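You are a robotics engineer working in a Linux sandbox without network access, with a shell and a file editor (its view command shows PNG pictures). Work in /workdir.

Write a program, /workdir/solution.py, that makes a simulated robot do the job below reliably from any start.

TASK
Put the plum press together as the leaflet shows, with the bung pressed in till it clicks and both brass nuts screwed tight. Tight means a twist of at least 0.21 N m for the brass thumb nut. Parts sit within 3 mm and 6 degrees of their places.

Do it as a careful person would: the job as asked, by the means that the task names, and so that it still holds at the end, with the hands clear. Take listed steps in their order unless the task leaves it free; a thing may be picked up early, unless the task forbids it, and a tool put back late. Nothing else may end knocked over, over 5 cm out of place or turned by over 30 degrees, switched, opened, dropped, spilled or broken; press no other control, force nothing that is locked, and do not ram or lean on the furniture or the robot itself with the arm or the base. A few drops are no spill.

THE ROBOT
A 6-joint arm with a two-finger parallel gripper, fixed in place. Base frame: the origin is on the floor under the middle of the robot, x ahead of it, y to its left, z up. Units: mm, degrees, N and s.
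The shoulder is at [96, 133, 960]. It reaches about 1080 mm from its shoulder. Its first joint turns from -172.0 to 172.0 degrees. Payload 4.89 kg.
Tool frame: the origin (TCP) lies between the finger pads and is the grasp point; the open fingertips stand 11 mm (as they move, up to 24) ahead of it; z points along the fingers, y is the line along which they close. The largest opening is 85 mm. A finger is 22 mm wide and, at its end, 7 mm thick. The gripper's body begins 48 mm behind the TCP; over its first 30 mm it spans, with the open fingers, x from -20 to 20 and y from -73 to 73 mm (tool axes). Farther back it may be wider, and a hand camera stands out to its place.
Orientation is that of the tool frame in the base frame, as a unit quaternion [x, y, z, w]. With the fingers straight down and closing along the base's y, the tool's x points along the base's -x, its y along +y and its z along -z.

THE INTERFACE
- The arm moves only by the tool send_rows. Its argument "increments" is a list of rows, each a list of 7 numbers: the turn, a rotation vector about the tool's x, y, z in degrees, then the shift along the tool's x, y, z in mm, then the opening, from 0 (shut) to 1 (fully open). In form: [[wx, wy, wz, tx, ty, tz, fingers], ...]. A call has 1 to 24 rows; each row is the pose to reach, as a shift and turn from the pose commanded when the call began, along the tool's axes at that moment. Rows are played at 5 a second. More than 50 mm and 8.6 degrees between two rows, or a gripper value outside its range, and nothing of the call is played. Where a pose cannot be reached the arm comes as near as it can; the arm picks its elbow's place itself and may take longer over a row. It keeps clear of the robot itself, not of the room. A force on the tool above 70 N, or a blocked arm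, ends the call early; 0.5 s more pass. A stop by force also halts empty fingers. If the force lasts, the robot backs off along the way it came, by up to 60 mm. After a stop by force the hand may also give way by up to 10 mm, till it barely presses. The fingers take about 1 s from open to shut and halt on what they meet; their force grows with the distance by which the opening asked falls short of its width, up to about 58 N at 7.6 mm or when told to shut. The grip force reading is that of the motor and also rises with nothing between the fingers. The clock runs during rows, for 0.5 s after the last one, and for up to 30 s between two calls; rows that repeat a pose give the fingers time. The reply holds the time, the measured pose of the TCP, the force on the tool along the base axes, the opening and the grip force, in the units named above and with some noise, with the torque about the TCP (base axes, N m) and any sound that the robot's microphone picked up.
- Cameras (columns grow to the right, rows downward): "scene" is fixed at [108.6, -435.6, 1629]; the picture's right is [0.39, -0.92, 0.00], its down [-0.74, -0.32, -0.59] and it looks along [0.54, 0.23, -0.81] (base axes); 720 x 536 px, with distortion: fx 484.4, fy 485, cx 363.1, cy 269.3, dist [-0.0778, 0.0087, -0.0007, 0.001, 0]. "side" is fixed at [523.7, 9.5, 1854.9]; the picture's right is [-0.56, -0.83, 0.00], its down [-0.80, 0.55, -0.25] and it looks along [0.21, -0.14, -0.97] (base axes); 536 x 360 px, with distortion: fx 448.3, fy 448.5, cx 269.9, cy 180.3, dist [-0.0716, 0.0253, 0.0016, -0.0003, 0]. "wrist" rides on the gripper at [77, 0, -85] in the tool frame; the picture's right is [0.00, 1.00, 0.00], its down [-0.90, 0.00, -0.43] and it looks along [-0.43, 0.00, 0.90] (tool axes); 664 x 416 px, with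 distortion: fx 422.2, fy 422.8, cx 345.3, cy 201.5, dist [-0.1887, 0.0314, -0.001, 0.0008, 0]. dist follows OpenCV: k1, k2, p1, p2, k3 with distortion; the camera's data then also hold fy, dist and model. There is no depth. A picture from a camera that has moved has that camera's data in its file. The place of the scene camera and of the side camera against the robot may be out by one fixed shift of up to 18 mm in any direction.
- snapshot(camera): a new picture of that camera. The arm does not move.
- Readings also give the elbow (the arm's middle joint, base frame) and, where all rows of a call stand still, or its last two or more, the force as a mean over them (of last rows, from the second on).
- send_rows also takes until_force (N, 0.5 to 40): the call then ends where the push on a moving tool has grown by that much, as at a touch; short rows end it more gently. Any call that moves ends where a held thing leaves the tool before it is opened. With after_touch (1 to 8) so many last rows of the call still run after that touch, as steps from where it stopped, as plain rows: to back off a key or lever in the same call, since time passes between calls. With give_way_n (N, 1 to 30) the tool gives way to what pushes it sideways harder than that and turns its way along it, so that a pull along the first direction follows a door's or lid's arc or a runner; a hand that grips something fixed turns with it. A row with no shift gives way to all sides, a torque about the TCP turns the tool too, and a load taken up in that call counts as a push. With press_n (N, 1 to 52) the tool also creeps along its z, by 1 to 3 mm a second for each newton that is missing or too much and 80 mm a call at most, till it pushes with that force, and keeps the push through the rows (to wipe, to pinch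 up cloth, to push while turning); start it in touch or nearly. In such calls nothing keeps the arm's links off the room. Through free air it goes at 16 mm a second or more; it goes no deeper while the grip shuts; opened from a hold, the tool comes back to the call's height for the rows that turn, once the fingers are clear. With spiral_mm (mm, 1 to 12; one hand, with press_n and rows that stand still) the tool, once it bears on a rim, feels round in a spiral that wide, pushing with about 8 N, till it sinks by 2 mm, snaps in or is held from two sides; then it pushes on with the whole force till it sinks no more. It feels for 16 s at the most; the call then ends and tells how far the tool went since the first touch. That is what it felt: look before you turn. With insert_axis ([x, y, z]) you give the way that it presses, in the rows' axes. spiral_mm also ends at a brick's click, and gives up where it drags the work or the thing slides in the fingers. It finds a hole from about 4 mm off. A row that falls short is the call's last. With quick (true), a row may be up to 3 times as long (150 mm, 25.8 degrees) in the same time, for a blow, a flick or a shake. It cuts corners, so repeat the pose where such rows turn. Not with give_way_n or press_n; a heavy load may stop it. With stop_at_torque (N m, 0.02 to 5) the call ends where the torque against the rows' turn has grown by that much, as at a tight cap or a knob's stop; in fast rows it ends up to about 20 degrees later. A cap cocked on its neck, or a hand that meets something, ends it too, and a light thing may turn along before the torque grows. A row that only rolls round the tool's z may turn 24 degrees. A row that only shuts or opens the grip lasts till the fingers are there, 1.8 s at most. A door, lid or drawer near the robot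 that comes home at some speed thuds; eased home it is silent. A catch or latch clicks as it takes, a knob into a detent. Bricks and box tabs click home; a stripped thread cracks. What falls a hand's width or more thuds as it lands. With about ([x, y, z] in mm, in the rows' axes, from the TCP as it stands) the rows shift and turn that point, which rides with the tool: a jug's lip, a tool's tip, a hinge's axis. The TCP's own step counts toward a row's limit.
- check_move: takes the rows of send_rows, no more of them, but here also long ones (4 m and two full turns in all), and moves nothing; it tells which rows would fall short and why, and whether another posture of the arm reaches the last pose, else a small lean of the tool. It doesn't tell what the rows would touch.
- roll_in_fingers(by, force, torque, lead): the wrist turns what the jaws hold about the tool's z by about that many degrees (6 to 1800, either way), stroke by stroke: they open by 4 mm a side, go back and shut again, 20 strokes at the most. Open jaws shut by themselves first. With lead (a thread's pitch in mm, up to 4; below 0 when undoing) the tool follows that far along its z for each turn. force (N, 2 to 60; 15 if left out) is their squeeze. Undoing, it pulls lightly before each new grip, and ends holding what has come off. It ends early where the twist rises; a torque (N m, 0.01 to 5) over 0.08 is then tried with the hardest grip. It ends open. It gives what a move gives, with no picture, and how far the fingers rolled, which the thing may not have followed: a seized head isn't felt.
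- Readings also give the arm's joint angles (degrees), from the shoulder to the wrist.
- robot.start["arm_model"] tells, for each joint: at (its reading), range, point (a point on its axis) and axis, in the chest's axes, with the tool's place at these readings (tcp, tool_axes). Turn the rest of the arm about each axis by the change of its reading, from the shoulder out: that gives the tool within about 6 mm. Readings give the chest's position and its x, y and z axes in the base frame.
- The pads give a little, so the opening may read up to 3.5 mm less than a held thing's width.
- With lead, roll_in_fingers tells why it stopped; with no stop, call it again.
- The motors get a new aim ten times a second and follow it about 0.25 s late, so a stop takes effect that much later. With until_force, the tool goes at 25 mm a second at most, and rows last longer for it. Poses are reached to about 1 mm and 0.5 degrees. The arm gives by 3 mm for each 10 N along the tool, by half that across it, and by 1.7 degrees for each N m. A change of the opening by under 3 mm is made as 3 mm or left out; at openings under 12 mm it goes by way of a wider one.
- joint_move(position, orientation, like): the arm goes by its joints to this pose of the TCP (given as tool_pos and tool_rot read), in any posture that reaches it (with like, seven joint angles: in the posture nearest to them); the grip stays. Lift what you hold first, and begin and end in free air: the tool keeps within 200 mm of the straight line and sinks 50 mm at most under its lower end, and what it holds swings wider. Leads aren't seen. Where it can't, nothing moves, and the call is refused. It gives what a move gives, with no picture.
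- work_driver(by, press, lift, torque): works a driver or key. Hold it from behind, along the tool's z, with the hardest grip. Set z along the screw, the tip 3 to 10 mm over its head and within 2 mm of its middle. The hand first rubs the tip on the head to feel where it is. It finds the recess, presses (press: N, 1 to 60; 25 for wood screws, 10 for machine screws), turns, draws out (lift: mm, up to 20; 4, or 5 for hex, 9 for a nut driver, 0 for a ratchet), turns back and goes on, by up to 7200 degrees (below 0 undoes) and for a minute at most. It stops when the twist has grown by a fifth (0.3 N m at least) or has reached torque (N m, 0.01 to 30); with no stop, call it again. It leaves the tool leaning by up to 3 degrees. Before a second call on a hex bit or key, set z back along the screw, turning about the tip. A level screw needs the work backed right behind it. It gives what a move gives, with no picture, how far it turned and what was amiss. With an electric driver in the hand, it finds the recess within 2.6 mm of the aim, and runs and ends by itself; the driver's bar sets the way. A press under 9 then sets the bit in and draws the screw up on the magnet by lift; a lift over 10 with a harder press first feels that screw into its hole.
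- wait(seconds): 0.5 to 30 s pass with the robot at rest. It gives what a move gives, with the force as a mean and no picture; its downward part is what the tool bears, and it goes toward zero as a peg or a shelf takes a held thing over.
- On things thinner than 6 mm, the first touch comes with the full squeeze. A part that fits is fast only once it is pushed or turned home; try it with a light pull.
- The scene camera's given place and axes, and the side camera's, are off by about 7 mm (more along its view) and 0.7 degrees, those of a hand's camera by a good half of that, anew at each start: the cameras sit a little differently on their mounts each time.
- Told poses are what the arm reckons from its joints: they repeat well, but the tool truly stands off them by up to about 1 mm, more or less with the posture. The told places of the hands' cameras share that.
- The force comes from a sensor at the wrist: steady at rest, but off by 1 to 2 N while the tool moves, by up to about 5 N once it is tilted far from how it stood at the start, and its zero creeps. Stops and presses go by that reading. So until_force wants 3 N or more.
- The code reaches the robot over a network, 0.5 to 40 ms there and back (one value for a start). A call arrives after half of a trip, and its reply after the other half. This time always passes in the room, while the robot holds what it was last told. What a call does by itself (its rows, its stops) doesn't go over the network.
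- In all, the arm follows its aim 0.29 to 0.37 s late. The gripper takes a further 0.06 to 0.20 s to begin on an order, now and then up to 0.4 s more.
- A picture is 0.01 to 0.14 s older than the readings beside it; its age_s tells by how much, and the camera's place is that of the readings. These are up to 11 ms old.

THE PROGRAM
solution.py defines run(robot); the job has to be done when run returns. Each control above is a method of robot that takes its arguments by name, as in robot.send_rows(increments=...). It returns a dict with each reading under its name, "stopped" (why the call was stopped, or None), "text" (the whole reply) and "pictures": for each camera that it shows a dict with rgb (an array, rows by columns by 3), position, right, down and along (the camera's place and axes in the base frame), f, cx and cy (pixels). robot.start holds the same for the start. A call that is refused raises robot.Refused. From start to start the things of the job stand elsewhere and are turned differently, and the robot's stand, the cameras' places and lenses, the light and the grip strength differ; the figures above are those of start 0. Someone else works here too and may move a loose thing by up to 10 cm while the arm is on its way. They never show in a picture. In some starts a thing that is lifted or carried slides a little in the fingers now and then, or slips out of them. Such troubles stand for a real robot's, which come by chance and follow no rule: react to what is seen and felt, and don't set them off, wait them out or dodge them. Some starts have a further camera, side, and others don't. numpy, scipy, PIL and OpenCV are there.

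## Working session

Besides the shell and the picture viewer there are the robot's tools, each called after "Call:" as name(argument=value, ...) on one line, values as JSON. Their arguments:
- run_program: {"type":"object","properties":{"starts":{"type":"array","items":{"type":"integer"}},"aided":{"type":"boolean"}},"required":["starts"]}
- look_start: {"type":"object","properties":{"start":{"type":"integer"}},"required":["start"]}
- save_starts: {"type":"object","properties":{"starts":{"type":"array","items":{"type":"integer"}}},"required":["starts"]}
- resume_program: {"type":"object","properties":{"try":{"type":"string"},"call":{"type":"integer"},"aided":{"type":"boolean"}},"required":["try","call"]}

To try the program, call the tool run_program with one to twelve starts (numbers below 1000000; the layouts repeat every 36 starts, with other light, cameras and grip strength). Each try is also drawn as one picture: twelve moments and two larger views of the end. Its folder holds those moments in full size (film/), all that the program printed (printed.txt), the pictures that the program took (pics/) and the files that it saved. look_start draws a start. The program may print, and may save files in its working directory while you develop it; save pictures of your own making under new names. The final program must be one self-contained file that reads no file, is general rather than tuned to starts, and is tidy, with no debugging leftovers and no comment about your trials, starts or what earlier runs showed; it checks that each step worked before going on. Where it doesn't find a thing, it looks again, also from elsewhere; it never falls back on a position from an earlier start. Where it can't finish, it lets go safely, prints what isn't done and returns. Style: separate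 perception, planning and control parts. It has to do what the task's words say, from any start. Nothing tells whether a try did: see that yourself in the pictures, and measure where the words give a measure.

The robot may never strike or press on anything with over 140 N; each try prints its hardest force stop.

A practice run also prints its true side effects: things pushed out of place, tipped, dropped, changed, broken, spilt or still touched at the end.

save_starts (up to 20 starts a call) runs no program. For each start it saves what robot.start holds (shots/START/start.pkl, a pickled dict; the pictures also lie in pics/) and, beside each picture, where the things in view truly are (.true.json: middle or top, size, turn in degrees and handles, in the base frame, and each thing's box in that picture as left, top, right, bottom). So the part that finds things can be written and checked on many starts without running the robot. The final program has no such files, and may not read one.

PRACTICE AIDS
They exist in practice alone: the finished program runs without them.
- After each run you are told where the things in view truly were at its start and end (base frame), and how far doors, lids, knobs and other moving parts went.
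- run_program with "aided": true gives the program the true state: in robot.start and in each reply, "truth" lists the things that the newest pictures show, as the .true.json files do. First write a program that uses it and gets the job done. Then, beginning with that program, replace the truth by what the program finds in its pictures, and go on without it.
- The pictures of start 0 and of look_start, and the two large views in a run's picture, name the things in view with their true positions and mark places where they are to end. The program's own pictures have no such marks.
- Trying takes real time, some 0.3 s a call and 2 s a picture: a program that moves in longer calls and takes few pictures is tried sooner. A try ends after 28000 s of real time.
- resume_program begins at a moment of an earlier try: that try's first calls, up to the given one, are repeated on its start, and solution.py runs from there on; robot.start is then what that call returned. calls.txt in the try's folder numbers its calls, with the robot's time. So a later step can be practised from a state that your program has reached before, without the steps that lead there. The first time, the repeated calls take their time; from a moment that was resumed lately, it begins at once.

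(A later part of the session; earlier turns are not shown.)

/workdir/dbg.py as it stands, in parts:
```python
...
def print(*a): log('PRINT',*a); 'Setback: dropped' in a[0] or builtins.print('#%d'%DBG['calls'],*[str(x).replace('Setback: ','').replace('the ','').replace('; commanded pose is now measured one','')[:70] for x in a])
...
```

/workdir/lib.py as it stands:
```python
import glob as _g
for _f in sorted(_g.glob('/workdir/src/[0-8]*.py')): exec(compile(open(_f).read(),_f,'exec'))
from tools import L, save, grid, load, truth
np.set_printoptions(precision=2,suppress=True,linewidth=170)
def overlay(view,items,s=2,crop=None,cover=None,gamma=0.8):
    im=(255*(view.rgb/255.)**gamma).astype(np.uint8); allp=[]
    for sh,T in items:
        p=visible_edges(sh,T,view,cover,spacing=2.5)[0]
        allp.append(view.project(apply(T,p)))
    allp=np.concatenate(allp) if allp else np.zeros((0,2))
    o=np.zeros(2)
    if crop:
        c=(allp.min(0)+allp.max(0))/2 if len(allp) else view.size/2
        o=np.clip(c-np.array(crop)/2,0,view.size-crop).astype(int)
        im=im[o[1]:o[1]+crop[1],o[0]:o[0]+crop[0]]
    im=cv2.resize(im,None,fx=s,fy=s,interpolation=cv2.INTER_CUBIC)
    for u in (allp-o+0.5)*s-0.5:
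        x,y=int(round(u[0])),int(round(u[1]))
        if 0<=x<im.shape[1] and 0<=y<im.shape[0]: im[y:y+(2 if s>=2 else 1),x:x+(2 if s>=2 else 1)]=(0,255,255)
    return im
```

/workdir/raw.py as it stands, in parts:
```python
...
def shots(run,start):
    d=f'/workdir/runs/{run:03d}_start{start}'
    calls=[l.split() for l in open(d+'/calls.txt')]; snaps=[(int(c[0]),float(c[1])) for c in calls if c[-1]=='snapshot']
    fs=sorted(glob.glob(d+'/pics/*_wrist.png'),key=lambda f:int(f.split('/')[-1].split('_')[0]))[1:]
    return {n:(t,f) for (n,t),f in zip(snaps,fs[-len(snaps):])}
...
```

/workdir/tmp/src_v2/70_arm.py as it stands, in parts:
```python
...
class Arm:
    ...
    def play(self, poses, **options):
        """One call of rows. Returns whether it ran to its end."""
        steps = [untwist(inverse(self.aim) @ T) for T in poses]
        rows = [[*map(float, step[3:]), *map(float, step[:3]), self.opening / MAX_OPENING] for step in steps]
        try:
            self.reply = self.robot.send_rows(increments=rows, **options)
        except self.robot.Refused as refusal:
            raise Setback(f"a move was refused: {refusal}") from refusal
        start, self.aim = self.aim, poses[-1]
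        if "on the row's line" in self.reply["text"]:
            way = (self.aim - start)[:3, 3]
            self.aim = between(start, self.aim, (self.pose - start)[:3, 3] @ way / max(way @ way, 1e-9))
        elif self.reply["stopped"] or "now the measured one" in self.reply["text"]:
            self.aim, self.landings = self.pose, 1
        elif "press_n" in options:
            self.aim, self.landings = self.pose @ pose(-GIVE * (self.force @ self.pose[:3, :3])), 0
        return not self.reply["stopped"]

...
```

Call:
run_program(starts=[776646,777460,229181,58371,311050,142200,775663,822902,370073,28840])

```text
start 776646: the program ran to its end; ended at 997 s after 521 calls; force stops 0; side effects: none; picture: runs/040_start776646/film.png
truly, at the start (base frame, mm): plum press pan middle [723.0, -358.0, 823.0], turned 136.0 degrees; press stave middle [771.0, -76.0, 786.0], turned -134.0 degrees; press stave middle [732.0, -116.0, 786.0], turned -134.0 degrees; press stave middle [807.0, -111.0, 786.0], turned -134.0 degrees; press stave middle [768.0, -150.0, 786.0], turned -134.0 degrees; press stave middle [842.0, -146.0, 786.0], turned -134.0 degrees; press stave middle [804.0, -185.0, 786.0], turned -134.0 degrees; press stave middle [878.0, -180.0, 786.0], turned -134.0 degrees; press stave middle [840.0, -220.0, 786.0], turned -134.0 degrees; press stave middle [914.0, -215.0, 786.0], turned -134.0 degrees; press stave middle [876.0, -255.0, 786.0], turned -134.0 degrees; press hoop middle [980.0, -147.0, 764.0], turned 141.0 degrees; press piston middle [855.0, 27.0, 797.0], turned 179.0 degrees; press yoke middle [544.0, -612.0, 812.0], turned -164.0 degrees; press handle middle [505.0, -539.0, 764.0], turned 26.0 degrees; brass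 thumb nut middle [520.0, -258.0, 748.0], turned 168.0 degrees
truly, at the end (base frame, mm): plum press pan middle [723.0, -358.0, 823.0], turned 136.0 degrees; press stave middle [689.0, -330.0, 800.0], turned -152.0 degrees; press stave middle [717.0, -325.0, 800.0], turned 172.0 degrees; press stave middle [757.0, -363.0, 800.0], turned 100.0 degrees; press stave middle [743.0, -338.0, 800.0], turned 136.0 degrees; press stave middle [669.0, -350.0, 800.0], turned 64.0 degrees; press stave middle [753.0, -392.0, 800.0], turned 64.0 degrees; press stave middle [704.0, -417.0, 800.0], turned 172.0 degrees; press stave middle [733.0, -413.0, 800.0], turned -152.0 degrees; press stave middle [678.0, -405.0, 800.0], turned 136.0 degrees; press stave middle [664.0, -379.0, 800.0], turned 100.0 degrees; press hoop middle [711.0, -371.0, 837.0], turned 175.0 degrees; press piston middle [712.0, -372.0, 799.0], turned 179.0 degrees; press yoke middle [711.0, -371.0, 903.0], turned 136.0 degrees; press handle middle [712.0, -371.0, 947.0], turned -45.0 degrees; brass thumb nut middle [775.0, -434.0, 899.0], turned 142.0 degrees

start 777460: the program ran to its end; ended at 1316 s after 718 calls; force stops 0; side effects: none; picture: runs/040_start777460/film.png
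truly, at the start (base frame, mm): plum press pan middle [722.0, -125.0, 823.0], turned 142.0 degrees; press stave middle [803.0, 108.0, 786.0], turned -132.0 degrees; press stave middle [766.0, 68.0, 786.0], turned -132.0 degrees; press stave middle [840.0, 74.0, 786.0], turned -132.0 degrees; press stave middle [803.0, 34.0, 786.0], turned -132.0 degrees; press stave middle [877.0, 41.0, 786.0], turned -132.0 degrees; press stave middle [840.0, 0.0, 786.0], turned -132.0 degrees; press stave middle [914.0, 7.0, 786.0], turned -132.0 degrees; press stave middle [877.0, -34.0, 786.0], turned -132.0 degrees; press stave middle [951.0, -27.0, 786.0], turned -132.0 degrees; press stave middle [914.0, -67.0, 786.0], turned -132.0 degrees; press hoop middle [994.0, 72.0, 764.0], turned -132.0 degrees; press piston middle [879.0, 207.0, 797.0], turned 108.0 degrees; press yoke middle [544.0, -361.0, 812.0], turned -135.0 degrees; press handle middle [491.0, -308.0, 764.0], turned -135.0 degrees; brass thumb nut middle [499.0, -169.0, 764.0], turned -39.0 degrees
truly, at the end (base frame, mm): plum press pan middle [721.0, -123.0, 823.0], turned 142.0 degrees; press stave middle [755.0, -124.0, 800.0], turned 106.0 degrees; press stave middle [739.0, -100.0, 800.0], turned 142.0 degrees; press stave middle [735.0, -176.0, 800.0], turned -146.0 degrees; press stave middle [712.0, -90.0, 800.0], turned 178.0 degrees; press stave middle [666.0, -121.0, 800.0], turned 69.0 degrees; press stave middle [754.0, -153.0, 800.0], turned 69.0 degrees; press stave middle [708.0, -184.0, 800.0], turned 178.0 degrees; press stave middle [683.0, -98.0, 800.0], turned -146.0 degrees; press stave middle [680.0, -174.0, 800.0], turned 141.0 degrees; press stave middle [664.0, -150.0, 800.0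], turned 106.0 degrees; press hoop middle [710.0, -137.0, 837.0], turned -141.0 degrees; press piston middle [710.0, -137.0, 799.0], turned 100.0 degrees; press yoke middle [710.0, -137.0, 903.0], turned -38.0 degrees; press handle middle [710.0, -138.0, 947.0], turned -39.0 degrees; brass thumb nut middle [780.0, -193.0, 899.0], turned -50.0 degrees
Setback: the nut is not where it was.
Setback: the nut is caught.
Setback: the nut is caught.
Setback: the nut is caught.
Setback: the nut is caught.
Setback: the nut is caught.
Setback: the nut is caught.
Setback: the nut is caught.
Setback: the nut is caught.

start 229181: the program ran to its end; ended at 1643 s after 801 calls; force stops 0; side effects: none; picture: runs/040_start229181/film.png
truly, at the start (base frame, mm): plum press pan middle [689.0, -103.0, 823.0], turned -136.0 degrees; press stave middle [818.0, 108.0, 786.0], turned -137.0 degrees; press stave middle [778.0, 70.0, 786.0], turned -137.0 degrees; press stave middle [852.0, 71.0, 786.0], turned -137.0 degrees; press stave middle [812.0, 33.0, 786.0], turned -137.0 degrees; press stave middle [887.0, 34.0, 786.0], turned -137.0 degrees; press stave middle [846.0, -3.0, 786.0], turned -137.0 degrees; press stave middle [921.0, -2.0, 786.0], turned -137.0 degrees; press stave middle [880.0, -40.0, 786.0], turned -137.0 degrees; press stave middle [955.0, -39.0, 786.0], turned -137.0 degrees; press stave middle [915.0, -76.0, 786.0], turned -137.0 degrees; press hoop middle [1046.0, 93.0, 764.0], turned -116.0 degrees; press piston middle [905.0, 213.0, 797.0], turned -116.0 degrees; press yoke middle [545.0, -360.0, 812.0], turned -135.0 degrees; press handle middle [605.0, -217.0, 748.0], turned 135.0 degrees; brass thumb nut middle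 [504.0, -242.0, 764.0], turned -177.0 degrees
truly, at the end (base frame, mm): plum press pan middle [689.0, -103.0, 823.0], turned -136.0 degrees; press stave middle [748.0, -123.0, 800.0], turned 80.0 degrees; press stave middle [723.0, -74.0, 800.0], turned 153.0 degrees; press stave middle [734.0, -149.0, 800.0], turned -136.0 degrees; press stave middle [744.0, -95.0, 800.0], turned 116.0 degrees; press stave middle [680.0, -157.0, 800.0], turned 152.0 degrees; press stave middle [695.0, -69.0, 800.0], turned -172.0 degrees; press stave middle [709.0, -162.0, 800.0], turned 8.0 degrees; press stave middle [669.0, -82.0, 800.0], turned -136.0 degrees; press stave middle [659.0, -137.0, 800.0], turned 116.0 degrees; press stave middle [655.0, -108.0, 800.0], turned 80.0 degrees; press hoop middle [702.0, -115.0, 837.0], turned -177.0 degrees; press piston middle [702.0, -115.0, 799.0], turned -138.0 degrees; press yoke middle [702.0, -115.0, 903.0], turned -136.0 degrees; press handle middle [702.0, -116.0, 947.0], turned -136.0 degrees; brass thumb nut middle [766.0, -52.0, 899.0], turned -170.0 degrees
Setback: the arm was stopped: stopped in row 24: the held thing left the tool; the commanded pose is now the measured one.
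Setback: the stave has slid in the fingers, or the pan has moved.
Setback: the stave does not go down to its place.
Setback: the stave does not go down to its place.
Setback: the stave does not go down to its place.
Setback: the stave does not go down to its place.
Setback: the stave has slipped out.
Setback: the hoop has slipped out.

start 58371: the program ran to its end; ended at 1027 s after 538 calls; force stops 0; side effects: none; picture: runs/040_start58371/film.png
truly, at the start (base frame, mm): plum press pan middle [746.0, -343.0, 823.0], turned 137.0 degrees; press stave middle [795.0, -27.0, 786.0], turned -132.0 degrees; press stave middle [758.0, -68.0, 786.0], turned -132.0 degrees; press stave middle [832.0, -61.0, 786.0], turned -132.0 degrees; press stave middle [795.0, -101.0, 786.0], turned -132.0 degrees; press stave middle [869.0, -94.0, 786.0], turned -132.0 degrees; press stave middle [832.0, -135.0, 786.0], turned -132.0 degrees; press stave middle [906.0, -128.0, 786.0], turned -132.0 degrees; press stave middle [869.0, -169.0, 786.0], turned -132.0 degrees; press stave middle [943.0, -162.0, 786.0], turned -132.0 degrees; press stave middle [906.0, -202.0, 786.0], turned -132.0 degrees; press hoop middle [1077.0, -49.0, 759.0], turned -106.0 degrees; press piston middle [921.0, 79.0, 797.0], turned 138.0 degrees; press yoke middle [544.0, -509.0, 812.0], turned -140.0 degrees; press handle middle [496.0, -451.0, 764.0], turned -140.0 degrees; brass thumb nut middle [574.0, -264.0, 748.0], turned 43.0 degrees
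truly, at the end (base frame, mm): plum press pan middle [746.0, -343.0, 823.0], turned 136.0 degrees; press stave middle [711.0, -315.0, 800.0], turned -152.0 degrees; press stave middle [740.0, -310.0, 800.0], turned 172.0 degrees; press stave middle [779.0, -348.0, 800.0], turned 100.0 degrees; press stave middle [766.0, -322.0, 800.0], turned 136.0 degrees; press stave middle [691.0, -336.0, 800.0], turned 64.0 degrees; press stave middle [776.0, -377.0, 800.0], turned 64.0 degrees; press stave middle [727.0, -403.0, 800.0], turned 172.0 degrees; press stave middle [755.0, -398.0, 800.0], turned 28.0 degrees; press stave middle [701.0, -390.0, 800.0], turned 136.0 degrees; press stave middle [688.0, -365.0, 800.0], turned 100.0 degrees; press hoop middle [734.0, -357.0, 837.0], turned 167.0 degrees; press piston middle [734.0, -357.0, 799.0], turned 125.0 degrees; press yoke middle [733.0, -355.0, 903.0], turned -43.0 degrees; press handle middle [734.0, -355.0, 947.0], turned -43.0 degrees; brass thumb nut middle [668.0, -294.0, 899.0], turned 32.0 degrees
Setback: the stave has slipped out.

start 311050: the program ran to its end; ended at 1111 s after 587 calls; force stops 1, the hardest at 70 N; side effects: none; picture: runs/040_start311050/film.png
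truly, at the start (base frame, mm): plum press pan middle [645.0, -343.0, 823.0], turned -43.0 degrees; press stave middle [749.0, -107.0, 786.0], turned -138.0 degrees; press stave middle [708.0, -144.0, 786.0], turned -138.0 degrees; press stave middle [783.0, -145.0, 786.0], turned -138.0 degrees; press stave middle [741.0, -181.0, 786.0], turned -138.0 degrees; press stave middle [816.0, -182.0, 786.0], turned -138.0 degrees; press stave middle [775.0, -219.0, 786.0], turned -138.0 degrees; press stave middle [849.0, -219.0, 786.0], turned -138.0 degrees; press stave middle [808.0, -256.0, 786.0], turned -138.0 degrees; press stave middle [882.0, -257.0, 786.0], turned -138.0 degrees; press stave middle [841.0, -293.0, 786.0], turned -138.0 degrees; press hoop middle [935.0, -163.0, 764.0], turned -138.0 degrees; press piston middle [846.0, -62.0, 797.0], turned -138.0 degrees; press yoke middle [474.0, -573.0, 812.0], turned -135.0 degrees; press handle middle [551.0, -569.0, 748.0], turned -129.0 degrees; brass thumb nut middle [499.0, -372.0, 748.0], turned -106.0 degrees
truly, at the end (base frame, mm): plum press pan middle [645.0, -343.0, 823.0], turned -43.0 degrees; press stave middle [689.0, -295.0, 800.0], turned 138.0 degrees; press stave middle [663.0, -283.0, 800.0], turned 174.0 degrees; press stave middle [700.0, -349.0, 800.0], turned 66.0 degrees; press stave middle [704.0, -320.0, 800.0], turned 103.0 degrees; press stave middle [680.0, -371.0, 800.0], turned -150.0 degrees; press stave middle [634.0, -289.0, 800.0], turned -150.0 degrees; press stave middle [652.0, -377.0, 800.0], turned 174.0 degrees; press stave middle [615.0, -311.0, 800.0], turned 66.0 degrees; press stave middle [611.0, -339.0, 800.0], turned 103.0 degrees; press stave middle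 [625.0, -364.0, 800.0], turned 137.0 degrees; press hoop middle [658.0, -331.0, 837.0], turned -154.0 degrees; press piston middle [658.0, -330.0, 799.0], turned 176.0 degrees; press yoke middle [658.0, -330.0, 903.0], turned -43.0 degrees; press handle middle [658.0, -330.0, 947.0], turned -42.0 degrees; brass thumb nut middle [591.0, -269.0, 899.0], turned 95.0 degrees
Setback: the hoop has slid in the fingers, or the pan has moved.
Setback: the arm was stopped: stopped in row 5: the held thing left the tool; the commanded pose is now the measured one.
Setback: the nut has slid in the fingers, or the pan has moved.

start 142200: the program ran to its end; ended at 990 s after 505 calls; force stops 0; side effects: none; picture: runs/040_start142200/film.png
truly, at the start (base frame, mm): plum press pan middle [694.0, -182.0, 823.0], turned -130.0 degrees; press stave middle [812.0, 33.0, 786.0], turned -130.0 degrees; press stave middle [776.0, -9.0, 786.0], turned -130.0 degrees; press stave middle [850.0, 1.0, 786.0], turned -130.0 degrees; press stave middle [815.0, -41.0, 786.0], turned -130.0 degrees; press stave middle [888.0, -31.0, 786.0], turned -130.0 degrees; press stave middle [853.0, -73.0, 786.0], turned -130.0 degrees; press stave middle [926.0, -64.0, 786.0], turned -130.0 degrees; press stave middle [891.0, -106.0, 786.0], turned -130.0 degrees; press stave middle [965.0, -96.0, 786.0], turned -130.0 degrees; press stave middle [929.0, -138.0, 786.0], turned -130.0 degrees; press hoop middle [1055.0, 19.0, 763.0], turned -148.0 degrees; press piston middle [922.0, 134.0, 797.0], turned -47.0 degrees; press yoke middle [545.0, -431.0, 812.0], turned -135.0 degrees; press handle middle [528.0, -375.0, 764.0], turned 44.0 degrees; brass thumb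 nut middle [457.0, -278.0, 764.0], turned 130.0 degrees
truly, at the end (base frame, mm): plum press pan middle [694.0, -182.0, 823.0], turned -130.0 degrees; press stave middle [747.0, -169.0, 800.0], turned 122.0 degrees; press stave middle [725.0, -151.0, 800.0], turned 158.0 degrees; press stave middle [755.0, -197.0, 800.0], turned 86.0 degrees; press stave middle [697.0, -149.0, 800.0], turned -166.0 degrees; press stave middle [720.0, -239.0, 800.0], turned -166.0 degrees; press stave middle [744.0, -224.0, 800.0], turned -130.0 degrees; press stave middle [691.0, -237.0, 800.0], turned -22.0 degrees; press stave middle [671.0, -164.0, 800.0], turned -130.0 degrees; press stave middle [668.0, -219.0, 800.0], turned 122.0 degrees; press stave middle [661.0, -191.0, 800.0], turned 86.0 degrees; press hoop middle [708.0, -194.0, 837.0], turned 172.0 degrees; press piston middle [708.0, -194.0, 799.0], turned -78.0 degrees; press yoke middle [708.0, -194.0, 903.0], turned -130.0 degrees; press handle middle [708.0, -194.0, 947.0], turned -130.0 degrees; brass thumb nut middle [650.0, -263.0, 899.0], turned 109.0 degrees

start 775663: the program ran to its end; ended at 1066 s after 555 calls; force stops 0; side effects: none; picture: runs/040_start775663/film.png
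truly, at the start (base frame, mm): plum press pan middle [801.0, -286.0, 823.0], turned -41.0 degrees; press stave middle [846.0, 21.0, 786.0], turned -134.0 degrees; press stave middle [808.0, -18.0, 786.0], turned -134.0 degrees; press stave middle [882.0, -14.0, 786.0], turned -134.0 degrees; press stave middle [844.0, -53.0, 786.0], turned -134.0 degrees; press stave middle [918.0, -49.0, 786.0], turned -134.0 degrees; press stave middle [879.0, -88.0, 786.0], turned -134.0 degrees; press stave middle [954.0, -84.0, 786.0], turned -134.0 degrees; press stave middle [915.0, -123.0, 786.0], turned -134.0 degrees; press stave middle [989.0, -119.0, 786.0], turned -134.0 degrees; press stave middle [951.0, -158.0, 786.0], turned -134.0 degrees; press hoop middle [1111.0, -44.0, 760.0], turned -48.0 degrees; press piston middle [929.0, 119.0, 797.0], turned -76.0 degrees; press yoke middle [580.0, -466.0, 812.0], turned -135.0 degrees; press handle middle [527.0, -413.0, 764.0], turned -135.0 degrees; brass thumb nut middle [570.0, -219.0, 748.0], turned -50.0 degrees
truly, at the end (base frame, mm): plum press pan middle [801.0, -286.0, 823.0], turned -40.0 degrees; press stave middle [842.0, -236.0, 800.0], turned 140.0 degrees; press stave middle [815.0, -225.0, 800.0], turned 176.0 degrees; press stave middle [858.0, -260.0, 800.0], turned 104.0 degrees; press stave middle [787.0, -232.0, 800.0], turned -147.0 degrees; press stave middle [768.0, -254.0, 800.0], turned 68.0 degrees; press stave middle [856.0, -289.0, 800.0], turned 68.0 degrees; press stave middle [766.0, -283.0, 800.0], turned 104.0 degrees; press stave middle [837.0, -311.0, 800.0], turned -148.0 degrees; press stave middle [782.0, -308.0, 800.0], turned 140.0 degrees; press stave middle [809.0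, -318.0, 800.0], turned 176.0 degrees; press hoop middle [812.0, -272.0, 837.0], turned -50.0 degrees; press piston middle [812.0, -272.0, 799.0], turned -87.0 degrees; press yoke middle [812.0, -272.0, 903.0], turned -40.0 degrees; press handle middle [813.0, -272.0, 947.0], turned -40.0 degrees; brass thumb nut middle [743.0, -214.0, 899.0], turned -42.0 degrees
Setback: the bung did not click.

start 822902: the program ran to its end; ended at 976 s after 509 calls; force stops 0; side effects: none; picture: runs/040_start822902/film.png
truly, at the start (base frame, mm): plum press pan middle [606.0, -229.0, 823.0], turned -139.0 degrees; press stave middle [752.0, -20.0, 786.0], turned -137.0 degrees; press stave middle [712.0, -57.0, 786.0], turned -137.0 degrees; press stave middle [786.0, -56.0, 786.0], turned -137.0 degrees; press stave middle [746.0, -94.0, 786.0], turned -137.0 degrees; press stave middle [820.0, -93.0, 786.0], turned -137.0 degrees; press stave middle [780.0, -130.0, 786.0], turned -137.0 degrees; press stave middle [855.0, -129.0, 786.0], turned -137.0 degrees; press stave middle [815.0, -167.0, 786.0], turned -137.0 degrees; press stave middle [889.0, -166.0, 786.0], turned -137.0 degrees; press stave middle [849.0, -203.0, 786.0], turned -137.0 degrees; press hoop middle [977.0, -76.0, 764.0], turned 144.0 degrees; press piston middle [838.0, 88.0, 797.0], turned -124.0 degrees; press yoke middle [474.0, -502.0, 812.0], turned -135.0 degrees; press handle middle [677.0, -372.0, 748.0], turned -127.0 degrees; brass thumb nut middle [404.0, -333.0, 764.0], turned -140.0 degrees
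truly, at the end (base frame, mm): plum press pan middle [606.0, -230.0, 823.0], turned -139.0 degrees; press stave middle [661.0, -225.0, 800.0], turned 113.0 degrees; press stave middle [642.0, -203.0, 800.0], turned 149.0 degrees; press stave middle [663.0, -254.0, 800.0], turned 77.0 degrees; press stave middle [614.0, -196.0, 800.0], turned -175.0 degrees; press stave middle [587.0, -208.0, 800.0], turned -139.0 degrees; press stave middle [648.0, -278.0, 800.0], turned -139.0 degrees; press stave middle [593.0, -283.0, 800.0], turned 149.0 degrees; press stave middle [622.0, -290.0, 800.0], turned -175.0 degrees; press stave middle [575.0, -262.0, 800.0], turned 113.0 degrees; press stave middle [572.0, -232.0, 800.0], turned 77.0 degrees; press hoop middle [618.0, -244.0, 837.0], turned -151.0 degrees; press piston middle [617.0, -243.0, 799.0], turned -158.0 degrees; press yoke middle [618.0, -242.0, 903.0], turned -139.0 degrees; press handle middle [618.0, -242.0, 947.0], turned 41.0 degrees; brass thumb nut middle [686.0, -184.0, 899.0], turned -120.0 degrees

start 370073: the program ran to its end; ended at 1218 s after 635 calls; force stops 0; side effects: none; picture: runs/040_start370073/film.png
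truly, at the start (base frame, mm): plum press pan middle [581.0, -298.0, 823.0], turned -32.0 degrees; press stave middle [699.0, -62.0, 786.0], turned -133.0 degrees; press stave middle [661.0, -102.0, 786.0], turned -133.0 degrees; press stave middle [735.0, -96.0, 786.0], turned -133.0 degrees; press stave middle [698.0, -136.0, 786.0], turned -133.0 degrees; press stave middle [772.0, -130.0, 786.0], turned -133.0 degrees; press stave middle [734.0, -170.0, 786.0], turned -133.0 degrees; press stave middle [808.0, -164.0, 786.0], turned -133.0 degrees; press stave middle [771.0, -204.0, 786.0], turned -133.0 degrees; press stave middle [845.0, -198.0, 786.0], turned -133.0 degrees; press stave middle [807.0, -239.0, 786.0], turned -133.0 degrees; press hoop middle [945.0, -42.0, 763.0], turned -158.0 degrees; press piston middle [740.0, 2.0, 797.0], turned -6.0 degrees; press yoke middle [439.0, -537.0, 812.0], turned -135.0 degrees; press handle middle [386.0, -484.0, 764.0], turned -135.0 degrees; brass thumb nut middle [385.0, -314.0, 748.0], turned 133.0 degrees
truly, at the end (base frame, mm): plum press pan middle [584.0, -299.0, 823.0], turned -29.0 degrees; press stave middle [636.0, -264.0, 800.0], turned 115.0 degrees; press stave middle [616.0, -243.0, 800.0], turned 151.0 degrees; press stave middle [639.0, -293.0, 800.0], turned 79.0 degrees; press stave middle [587.0, -238.0, 800.0], turned -173.0 degrees; press stave middle [561.0, -250.0, 800.0], turned -137.0 degrees; press stave middle [625.0, -318.0, 800.0], turned -138.0 degrees; press stave middle [570.0, -325.0, 800.0], turned 150.0 degrees; press stave middle [599.0, -331.0, 800.0], turned -173.0 degrees; press stave middle [550.0, -304.0, 800.0], turned 115.0 degrees; press stave middle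 [547.0, -274.0, 800.0], turned 79.0 degrees; press hoop middle [594.0, -285.0, 837.0], turned 156.0 degrees; press piston middle [594.0, -285.0, 799.0], turned -50.0 degrees; press yoke middle [593.0, -284.0, 903.0], turned -29.0 degrees; press handle middle [593.0, -285.0, 947.0], turned -29.0 degrees; brass thumb nut middle [671.0, -328.0, 899.0], turned 144.0 degrees
Setback: the yoke has slid in the fingers, or the pan has moved.
Setback: the nut is caught.
Setback: the nut is caught.
Setback: the nut is caught.
Setback: the arm was stopped: stopped in row 11: the held thing left the tool; the commanded pose is now the measured one.

start 28840: the program ran to its end; ended at 930 s after 492 calls; force stops 0; side effects: none; picture: runs/040_start28840/film.png
truly, at the start (base frame, mm): plum press pan middle [722.0, -125.0, 823.0], turned 142.0 degrees; press stave middle [803.0, 108.0, 786.0], turned -132.0 degrees; press stave middle [766.0, 68.0, 786.0], turned -132.0 degrees; press stave middle [840.0, 74.0, 786.0], turned -132.0 degrees; press stave middle [803.0, 34.0, 786.0], turned -132.0 degrees; press stave middle [877.0, 41.0, 786.0], turned -132.0 degrees; press stave middle [840.0, 0.0, 786.0], turned -132.0 degrees; press stave middle [914.0, 7.0, 786.0], turned -132.0 degrees; press stave middle [877.0, -34.0, 786.0], turned -132.0 degrees; press stave middle [951.0, -27.0, 786.0], turned -132.0 degrees; press stave middle [914.0, -67.0, 786.0], turned -132.0 degrees; press hoop middle [994.0, 72.0, 764.0], turned -132.0 degrees; press piston middle [879.0, 207.0, 797.0], turned 108.0 degrees; press yoke middle [544.0, -361.0, 812.0], turned -135.0 degrees; press handle middle [491.0, -308.0, 764.0], turned -135.0 degrees;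 brass thumb nut middle [499.0, -169.0, 764.0], turned -39.0 degrees
truly, at the end (base frame, mm): plum press pan middle [722.0, -125.0, 823.0], turned 142.0 degrees; press stave middle [756.0, -126.0, 800.0], turned 106.0 degrees; press stave middle [740.0, -101.0, 800.0], turned 142.0 degrees; press stave middle [737.0, -178.0, 800.0], turned -146.0 degrees; press stave middle [713.0, -92.0, 800.0], turned 178.0 degrees; press stave middle [667.0, -123.0, 800.0], turned 70.0 degrees; press stave middle [755.0, -155.0, 800.0], turned -110.0 degrees; press stave middle [710.0, -186.0, 800.0], turned 178.0 degrees; press stave middle [684.0, -100.0, 800.0], turned -146.0 degrees; press stave middle [682.0, -176.0, 800.0], turned 142.0 degrees; press stave middle [666.0, -152.0, 800.0], turned 106.0 degrees; press hoop middle [711.0, -139.0, 837.0], turned -140.0 degrees; press piston middle [711.0, -139.0, 799.0], turned 99.0 degrees; press yoke middle [712.0, -139.0, 903.0], turned -38.0 degrees; press handle middle [712.0, -139.0, 947.0], turned -38.0 degrees; brass thumb nut middle [782.0, -194.0, 899.0], turned -37.0 degrees
```

```bash
cd /workdir; export OMP_NUM_THREADS=1 OPENBLAS_NUM_THREADS=1; awk '$1>=60 && $1<=150' runs/040_start775663/calls.txt | tr '\n' ';' | sed 's/ s / /g; s/send_rows/R/g; s/snapshot/S/g'; python raw.py 40 775663 64 150 5
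```

```text
60 177.7 S;61 191.9 R;62 192.0 S;63 195.3 R;64 195.3 S;65 198.3 R;66 198.3 S;67 204.8 R;68 208.0 R;69 208.0 S;70 208.9 R;71 211.8 R;72 213.3 R;73 215.6 R;74 219.0 R;75 219.0 S;76 220.1 R;77 222.2 R;78 222.2 S;79 223.3 R;80 224.7 R;81 226.0 R;82 227.5 R;83 228.5 R;84 230.0 R;85 232.2 R;86 232.2 S;87 235.1 R;88 235.2 S;89 238.1 R;90 238.1 S;91 247.9 R;92 252.3 R;93 252.3 S;94 253.3 R;95 256.0 R;96 257.5 R;97 259.8 R;98 263.9 R;99 264.0 S;100 265.1 R;101 266.8 R;102 266.8 S;103 268.0 R;104 269.8 R;105 271.5 R;106 273.2 R;107 274.3 R;108 276.0 R;109 277.5 R;110 278.4 R;111 280.0 R;112 282.3 R;113 285.3 R;114 287.0 R;115 288.7 R;116 290.4 R;117 292.1 R;118 293.8 R;119 294.9 R;120 295.8 R;121 298.0 R;122 298.9 R;123 298.9 S;124 302.4 R;125 302.4 S;126 308.0 R;127 309.1 R;128 309.1 S;129 314.7 R;130 320.3 R;131 321.8 R;132 321.8 S;133 322.8 R;134 325.6 R;135 327.1 R;136 329.4 R;137 333.8 R;138 333.9 S;139 335.0 R;140 336.5 R;141 336.6 S;142 337.8 R;143 339.8 R;144 340.7 R;145 341.8 R;146 343.3 R;147 343.3 S;148 348.1 R;149 348.1 S;150 349.1 R;19
```

View /workdir/tmp/a.png

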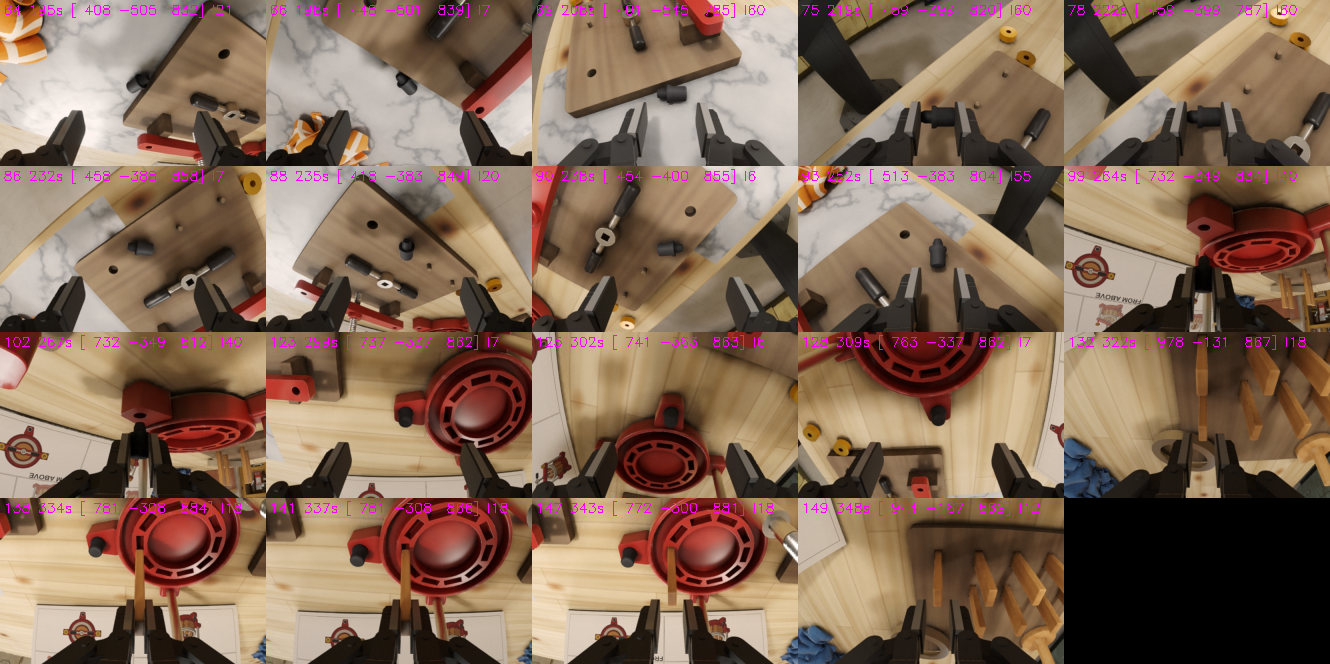

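```bash
cd /workdir; sed -n 1,112p src/70_arm.py; grep -n "BUNG_PROUD" src/*.py | head -3; grep -n "^Bung" -A2 src/20_models.py; cat > solution.py <<'E'
def run(robot):
    print([l for l in robot.start["text"].split("\n") if l.startswith(("heard","stop","tool_","force","mean"))])
E
```

```text
# ======================================================================
# Control: the arm, its fingers and its camera
# ======================================================================

MAX_ROWS = 24
GIVE = np.array([0.19, 0.19, 0.38])


class Arm:
    """Moves the tool to poses in the base frame, and keeps track of the pose last commanded."""

    def __init__(self, robot):
        self.robot, self.reply = robot, robot.start
        self.aim, self.landings = self.pose, 1
        self.opening = min(self.width, MAX_OPENING)
        self.mount, self.table_tone = CAMERA_MOUNT, 0.0

    @property
    def pose(self):
        return pose(self.reply["tool_pos"], Rotation.from_quat(self.reply["tool_rot"]).as_matrix())

    @property
    def width(self):
        return float(self.reply["gripper_width"])

    @property
    def force(self):
        return np.array(self.reply["force"], float)

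    @property
    def twist(self):
        """The torque against a clockwise turn, seen from above."""
        return float(self.reply["torque"][2])

    def heard(self, *sounds):
        lines = [line for line in self.reply["text"].lower().splitlines() if line.startswith("heard")]
        return any(sound in line for line in lines for sound in sounds)

    def play(self, poses, **options):
        """One call of rows. Returns whether it ran to its end."""
        steps = [untwist(inverse(self.aim) @ T) for T in poses]
        rows = [[*map(float, step[3:]), *map(float, step[:3]), self.opening / MAX_OPENING] for step in steps]
        try:
            self.reply = self.robot.send_rows(increments=rows, **options)
        except self.robot.Refused as refusal:
            raise Setback(f"a move was refused: {refusal}") from refusal
        start, self.aim = self.aim, poses[-1]
        if "on the row's line" in self.reply["text"]:
            way = (self.aim - start)[:3, 3]
            self.aim = between(start, self.aim, (self.pose - start)[:3, 3] @ way / max(way @ way, 1e-9))
        elif self.reply["stopped"] or "now the measured one" in self.reply["text"]:
            self.aim, self.landings = self.pose, 1
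        elif "press_n" in options:
            self.aim, self.landings = self.pose @ pose(-GIVE * (self.force @ self.pose[:3, :3])), 0
        return not self.reply["stopped"]

    def play_all(self, poses, **options):
        return all(self.play(poses[first:first + MAX_ROWS], **options) for first in range(0, len(poses), MAX_ROWS))

    def note_landing(self):
        """In free air the tool lands round the commanded pose, so the landings tell where that is."""
        distance, angle = gap(self.aim, self.pose)
        self.landings = 1 if distance > 2.5 or angle > 1.5 else min(self.landings + 1, 10)
        self.aim = between(self.aim, self.pose, 1.0 / self.landings)

    def move(self, *waypoints, step=45.0):
        """Through free air, by way of these poses, with a halt at each."""
        for route in (waypoints, waypoints[-1:], waypoints[-1:]):
            poses = [T for A, B in zip((self.aim, *route), route) for T in leg(A, B, step) + [B]][:-1]
            if not self.play_all(poses):
                raise Setback(f"the arm was stopped: {self.reply['stopped']}")
            self.note_landing()
            distance, angle = gap(self.aim, waypoints[-1])
            if distance < 1.2 and angle < 1.0:
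                return
        raise Setback("the arm fell short of its goal")

    def feel(self, goal, force, step=4.0):
        """Straight toward the goal till the tool meets this force. Returns whether it met it."""
        step = max(step, gap(self.aim, goal)[0] / (MAX_ROWS - 0.1))
        return not self.play(leg(self.aim, goal, step), until_force=force)

    def press(self, force, rows=5, **options):
        """Push straight down with this force."""
        self.play([self.aim] * rows, press_n=force, insert_axis=[*map(float, -self.aim[2, :3])], **options)

    def ease(self):
        """Stop pushing, and stay."""
        if gap(self.aim, self.pose)[0] > 1.5:
            self.play(leg(self.aim, self.pose, 4.0))

    def grip(self, opening):
        self.opening = float(np.clip(opening, 0, MAX_OPENING))
        self.play([self.aim])

    def rest(self):
        self.reply = self.robot.wait(seconds=0.5)

    def look(self):
        view = View(self.robot.snapshot(camera="wrist")["pictures"]["wrist"], self.table_tone)
        view.ride(pose(self.reply["tool_pos"], (view.told @ inverse(CAMERA_MOUNT))[:3, :3]), self.mount, self.width)
        return view


@dataclass
class Hold:
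    """A part between the fingers, and its pose in the tool frame."""
    thing: Thing
    pose: np.ndarray
    width: float
    setbacks: int = 0

src/20_models.py:10:BUNG_PROUD = 8.5
src/40_scene.py:143:        places = [raised(T, BUNG_PROUD * (kind is Bung)) for T in self.open_places(kind)]
src/85_steps.py:159:            if self.porter.height_over(target) < max(touched - 1.8, BUNG_PROUD - 2.5):
99:Bung = Kind("bung", BUNG, "black", 0, 0.27, attitudes(range(0, 181, 20)), depth=9, proud=11)
100-Stave = Kind("stave", STAVE, "beech", 180, 0.28,
101-             falls=attitudes(range(0, 91, 10), (90,)) + attitudes(range(10, 91, 10)), depth=14)
```

Call:
resume_program(try="040_start775663", call=113)

```text
start 775663: the program ran to its end; ended at 285 s after 0 calls; force stops 0; side effects: press bung is still touched; picture: runs/041_start775663/film.png
truly, at the start (base frame, mm): plum press pan middle [801.0, -286.0, 823.0], turned -41.0 degrees; press stave middle [846.0, 21.0, 786.0], turned -134.0 degrees; press stave middle [808.0, -18.0, 786.0], turned -134.0 degrees; press stave middle [882.0, -14.0, 786.0], turned -134.0 degrees; press stave middle [844.0, -53.0, 786.0], turned -134.0 degrees; press stave middle [918.0, -49.0, 786.0], turned -134.0 degrees; press stave middle [879.0, -88.0, 786.0], turned -134.0 degrees; press stave middle [954.0, -84.0, 786.0], turned -134.0 degrees; press stave middle [915.0, -123.0, 786.0], turned -134.0 degrees; press stave middle [989.0, -119.0, 786.0], turned -134.0 degrees; press stave middle [951.0, -158.0, 786.0], turned -134.0 degrees; press hoop middle [1111.0, -44.0, 760.0], turned -48.0 degrees; press piston middle [929.0, 119.0, 797.0], turned -76.0 degrees; press yoke middle [580.0,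 -466.0, 812.0], turned -135.0 degrees; press handle middle [527.0, -413.0, 764.0], turned -135.0 degrees; brass thumb nut middle [570.0, -219.0, 748.0], turned -50.0 degrees
truly, at the end (base frame, mm): plum press pan middle [801.0, -286.0, 823.0], turned -41.0 degrees; press stave middle [846.0, 21.0, 786.0], turned -134.0 degrees; press stave middle [808.0, -18.0, 786.0], turned -134.0 degrees; press stave middle [882.0, -14.0, 786.0], turned -134.0 degrees; press stave middle [844.0, -53.0, 786.0], turned -134.0 degrees; press stave middle [918.0, -49.0, 786.0], turned -134.0 degrees; press stave middle [879.0, -88.0, 786.0], turned -134.0 degrees; press stave middle [954.0, -84.0, 786.0], turned -134.0 degrees; press stave middle [915.0, -123.0, 786.0], turned -134.0 degrees; press stave middle [989.0, -119.0, 786.0], turned -134.0 degrees; press stave middle [951.0, -158.0, 786.0], turned -134.0 degrees; press hoop middle [1111.0, -44.0, 760.0], turned -48.0 degrees; press piston middle [929.0, 119.0, 797.0], turned -76.0 degrees; press yoke middle [580.0, -466.0, 812.0], turned -135.0 degrees; press handle middle [527.0, -413.0, 764.0], turned -135.0 degrees; brass thumb nut middle [570.0, -219.0, 748.0], turned -50.0 degrees
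['tool_pos: [749.4, -347.0, 813.4]', 'tool_rot: [0.317, 0.949, 0.001, 0.0]', 'force: [1.2, -1.4, 1.5]', "stopped in row 12: the force on the tool changed by as much as was asked; the commanded pose now lies on the row's line, as far along as the tool got"]
```

```bash
cd /workdir; cp solution.py tmp/probe.py; cp tmp/final_v3.py solution.py
```

```text
(no output)
```

```bash
cd /workdir; for d in runs/034_*; do echo $d | cut -c14-; awk '/PLAN bung.*final/{p=1} /PLAN stave/{if(p)exit} p&&/ press | ! /' $d/log.txt | sed 's/^ *[0-9.]* //; s/  */ /g; s/ w [0-9.]*//; s/stopped in row . *: the force on the tool passed its limit/FS/; s/(the readings.*\[/[/' | awk '{printf "%s | ", $0} END{print ""}' | sed 's/\[ *[0-9.]* *-[0-9.]* /[/g; s/F \[[^]]* \([-0-9.]*\) *\]/F\1/g; s/#[0-9]* //g' | cut -c1-420; done; cp tmp/probe.py solution.py
```

```text
t1546
press 10 [805. ] F11.6 | press 20 [804.9] F20.7 | ! stopped in row 3: it sank and bears again, or is held from two sides; the commanded pose is now the measured o ['the tool went since the first touch: [0.6, 6.1, -1.1]'] | press 10 {'rows': 3, 'spiral_mm': 6} [803.4] F2. | press 10 [802.5] F9.6 | press 20 [800. ] F19.1 | press 20 [816.8] F19.6 | press 30 [816. ] F28.7 | press 38 [815.5] F39.3 | ! FS at 70 N ['heard: 
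t197843
press 10 [806.5] F10.3 | press 20 [806.4] F18.5 | ! stopped in row 3: it sank and bears again, or is held from two sides; the commanded pose is now the measured o ['the tool went since the first touch: [-3.4, -1.0, -1.9]'] | press 10 {'rows': 3, 'spiral_mm': 6} [804.5] F [3.3] | press 10 [804. ] F9.5 | press 20 [801.1] F20.7 | press 20 [817.2] F | press 30 [816.2] F29.5 | ! None ['heard: snap'] | press 38 [811.8] F36
t286981
press 10 [807.8] F9.2 | press 20 [807.8] F19.8 | ! stopped in row 3: it sank and bears again, or is held from two sides; the commanded pose is now the measured o ['the tool went since the first touch: [-4.4, -0.7, -4.1]'] | press 10 {'rows': 3, 'spiral_mm': 6} [803.6] F | press 10 [803.3] F8.4 | press 20 [802.2] F19.2 | press 20 [816.3] F19.8 | ! None ['heard: snap'] | press 30 [811.6] F27.5 | 
t316083
! stopped in row 3: it sank and bears again, or is held from two sides; the commanded pose is now the measured o ['the tool went since the first touch: [-1.1, -2.5, -1.7]'] | press 10 {'rows': 3, 'spiral_mm': 3} [806.3] F2.8 | press 10 [805.9] F8.6 | press 20 [803.5] F18.9 | press 20 [817.3] F | press 30 [816.3] F29.6 | ! None ['heard: snap'] | press 38 [812. ] F30.3 | 
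t326002
press 10 [805.8] F9.8 | press 20 [805.7] F19.9 | ! stopped in row 3: it sank and bears again, or is held from two sides; the commanded pose is now the measured o ['the tool went since the first touch: [0.9, -3.7, -4.6]'] | press 10 {'rows': 3, 'spiral_mm': 6} [801.1] F2.1 | press 10 [801. ] F9.9 | press 20 [799.9] F18.9 | press 20 [816.1] F20.2 | ! None ['heard: snap'] | press 30 [812.2] F29.2 | 
t37147
press 10 [806. ] F10.4 | press 20 [805.8] F20.8 | ! stopped in row 3: it sank and bears again, or is held from two sides; the commanded pose is now the measured o ['the tool went since the first touch: [-0.6, -1.9, -1.8]'] | press 10 {'rows': 3, 'spiral_mm': 6} [803.9] F | press 10 [803.6] F9.4 | press 20 [801. ] F20.1 | press 20 [817.2] F19.2 | press 30 [816.5] F28.6 | press 38 [815.7] F37.4 | ! None ['heard: snap']
t424650
! stopped in row 3: it sank and bears again, or is held from two sides; the commanded pose is now the measured o ['the tool went since the first touch: [2.1, 2.7, -5.2]'] | press 10 {'rows': 3, 'spiral_mm': 3} [802.4] F-0.9 | press 10 [802.3] F8.4 | press 20 [801.3] F19.3 | press 20 [815.5] F20.2 | ! None ['heard: snap'] | press 30 [811.7] F30.5 | 
t489431
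press 10 [801.1] F8.9 | press 20 [800.3] F19.5 | press 20 [815.6] F19.3 | ! None ['heard: snap'] | press 30 [811.5] F30.4 | 
t513384
press 10 [805.8] F9.7 | press 20 [805.6] F18.4 | ! stopped in row 3: it sank and bears again, or is held from two sides; the commanded pose is now the measured o ['the tool went since the first touch: [-2.1, -3.1, -1.3]'] | press 10 {'rows': 3, 'spiral_mm': 6} [804.1] F3.9 | press 10 [803.7] F10.3 | press 20 [800.8] F17.3 | press 20 [817.3] F19.8 | press 30 [816.6] F29.6 | press 38 [815.9] F37.9 | ! None ['heard: sna
t905255
press 10 [805. ] F9.9 | press 20 [804.9] F20.4 | ! stopped in row 3: it sank and bears again, or is held from two sides; the commanded pose is now the measured o ['the tool went since the first touch: [2.6, 1.0, -2.3]'] | press 10 {'rows': 3, 'spiral_mm': 6} [802.7] F3.4 | press 10 [802.3] F9.7 | press 20 [799.9] F19.1 | press 20 [816.8] F19.9 | ! FS at 70 N ['heard: snap'] | press 30 [812.2] F3.2 | 
```

Call:
resume_program(try="040_start775663", call=118)

```text
start 775663: the program ran to its end; ended at 294 s after 0 calls; force stops 0; side effects: press bung is still touched; picture: runs/042_start775663/film.png
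truly, at the start (base frame, mm): plum press pan middle [801.0, -286.0, 823.0], turned -41.0 degrees; press stave middle [846.0, 21.0, 786.0], turned -134.0 degrees; press stave middle [808.0, -18.0, 786.0], turned -134.0 degrees; press stave middle [882.0, -14.0, 786.0], turned -134.0 degrees; press stave middle [844.0, -53.0, 786.0], turned -134.0 degrees; press stave middle [918.0, -49.0, 786.0], turned -134.0 degrees; press stave middle [879.0, -88.0, 786.0], turned -134.0 degrees; press stave middle [954.0, -84.0, 786.0], turned -134.0 degrees; press stave middle [915.0, -123.0, 786.0], turned -134.0 degrees; press stave middle [989.0, -119.0, 786.0], turned -134.0 degrees; press stave middle [951.0, -158.0, 786.0], turned -134.0 degrees; press hoop middle [1111.0, -44.0, 760.0], turned -48.0 degrees; press piston middle [929.0, 119.0, 797.0], turned -76.0 degrees; press yoke middle [580.0, -466.0, 812.0], turned -135.0 degrees; press handle middle [527.0, -413.0, 764.0], turned -135.0 degrees; brass thumb nut middle [570.0, -219.0, 748.0], turned -50.0 degrees
truly, at the end (base frame, mm): plum press pan middle [800.0, -289.0, 825.0], turned -40.0 degrees; press stave middle [846.0, 21.0, 786.0], turned -134.0 degrees; press stave middle [808.0, -18.0, 786.0], turned -134.0 degrees; press stave middle [882.0, -14.0, 786.0], turned -134.0 degrees; press stave middle [844.0, -53.0, 786.0], turned -134.0 degrees; press stave middle [918.0, -49.0, 786.0], turned -134.0 degrees; press stave middle [879.0, -88.0, 786.0], turned -134.0 degrees; press stave middle [954.0, -84.0, 786.0], turned -134.0 degrees; press stave middle [915.0, -123.0, 786.0], turned -134.0 degrees; press stave middle [989.0, -119.0, 786.0], turned -134.0 degrees; press stave middle [951.0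, -158.0, 786.0], turned -134.0 degrees; press hoop middle [1111.0, -44.0, 760.0], turned -48.0 degrees; press piston middle [929.0, 119.0, 797.0], turned -76.0 degrees; press yoke middle [580.0, -466.0, 812.0], turned -135.0 degrees; press handle middle [527.0, -413.0, 764.0], turned -135.0 degrees; brass thumb nut middle [570.0, -219.0, 748.0], turned -50.0 degrees
['tool_pos: [749.5, -349.3, 810.6]', 'tool_rot: [0.316, 0.949, -0.002, 0.002]', 'force: [-11.6, 2.0, 52.2]', 'mean force: [-11.43, 2.46, 49.9]']
```

```bash
cd /workdir; cp tmp/final_v3.py solution.py
```

```text
(no output)
```

```bash
cd /workdir; cp tmp/probe.py solution.py
```

```text
(no output)
```

Call:
resume_program(try="040_start775663", call=107)

```text
start 775663: the program ran to its end; ended at 274 s after 0 calls; force stops 0; side effects: press bung is still touched; picture: runs/043_start775663/film.png
truly, at the start (base frame, mm): plum press pan middle [801.0, -286.0, 823.0], turned -41.0 degrees; press stave middle [846.0, 21.0, 786.0], turned -134.0 degrees; press stave middle [808.0, -18.0, 786.0], turned -134.0 degrees; press stave middle [882.0, -14.0, 786.0], turned -134.0 degrees; press stave middle [844.0, -53.0, 786.0], turned -134.0 degrees; press stave middle [918.0, -49.0, 786.0], turned -134.0 degrees; press stave middle [879.0, -88.0, 786.0], turned -134.0 degrees; press stave middle [954.0, -84.0, 786.0], turned -134.0 degrees; press stave middle [915.0, -123.0, 786.0], turned -134.0 degrees; press stave middle [989.0, -119.0, 786.0], turned -134.0 degrees; press stave middle [951.0, -158.0, 786.0], turned -134.0 degrees; press hoop middle [1111.0, -44.0, 760.0], turned -48.0 degrees; press piston middle [929.0, 119.0, 797.0], turned -76.0 degrees; press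 yoke middle [580.0, -466.0, 812.0], turned -135.0 degrees; press handle middle [527.0, -413.0, 764.0], turned -135.0 degrees; brass thumb nut middle [570.0, -219.0, 748.0], turned -50.0 degrees
truly, at the end (base frame, mm): plum press pan middle [801.0, -286.0, 823.0], turned -41.0 degrees; press stave middle [846.0, 21.0, 786.0], turned -134.0 degrees; press stave middle [808.0, -18.0, 786.0], turned -134.0 degrees; press stave middle [882.0, -14.0, 786.0], turned -134.0 degrees; press stave middle [844.0, -53.0, 786.0], turned -134.0 degrees; press stave middle [918.0, -49.0, 786.0], turned -134.0 degrees; press stave middle [879.0, -88.0, 786.0], turned -134.0 degrees; press stave middle [954.0, -84.0, 786.0], turned -134.0 degrees; press stave middle [915.0, -123.0, 786.0], turned -134.0 degrees; press stave middle [989.0, -119.0, 786.0], turned -134.0 degrees; press stave middle [951.0, -158.0, 786.0], turned -134.0 degrees; press hoop middle [1111.0, -44.0, 760.0], turned -48.0 degrees; press piston middle [929.0, 119.0, 797.0], turned -76.0 degrees; press yoke middle [580.0, -466.0, 812.0], turned -135.0 degrees; press handle middle [527.0, -413.0, 764.0], turned -135.0 degrees; brass thumb nut middle [570.0, -219.0, 748.0], turned -50.0 degrees
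['tool_pos: [731.6, -348.3, 795.7]', 'tool_rot: [-0.038, 0.939, 0.009, 0.342]', 'force: [3.9, -0.4, 7.7]', 'heard: snap']
```

```bash
cd /workdir; cp tmp/final_v3.py solution.py; awk '$1>=395 && $1<=520' runs/040_start777460/calls.txt | tr '\n' ';' | sed 's/ [0-9.]* s / /g; s/ send_rows//g; s/ snapshot/S/g'
```

```text
395;396;397;398;399;400;401;402;403;404;405;406;407;408;409;410;411;412;413;414 wait;415;416 wait;417;418 wait;419;420;421S;422;423S;424;425;426S;427;428S;429;430S;431;432;433S;434;435;436;437;438;439S;440;441;442S;443;444;445;446;447;448S;449;450;451;452;453;454;455;456S;457;458;459S;460;461S;462;463S;464;465S;466;467S;468;469S;470;471;472S;473;474;475;476;477;478;479;480;481;482S;483;484S;485;486S;487;488;489;490S;491;492;493;494;495;496;497;498;499;500S;501;502S;503;504S;505;506;507S;508;509;510;511;512;513;514;515;516;517S;518;519S;520;
```

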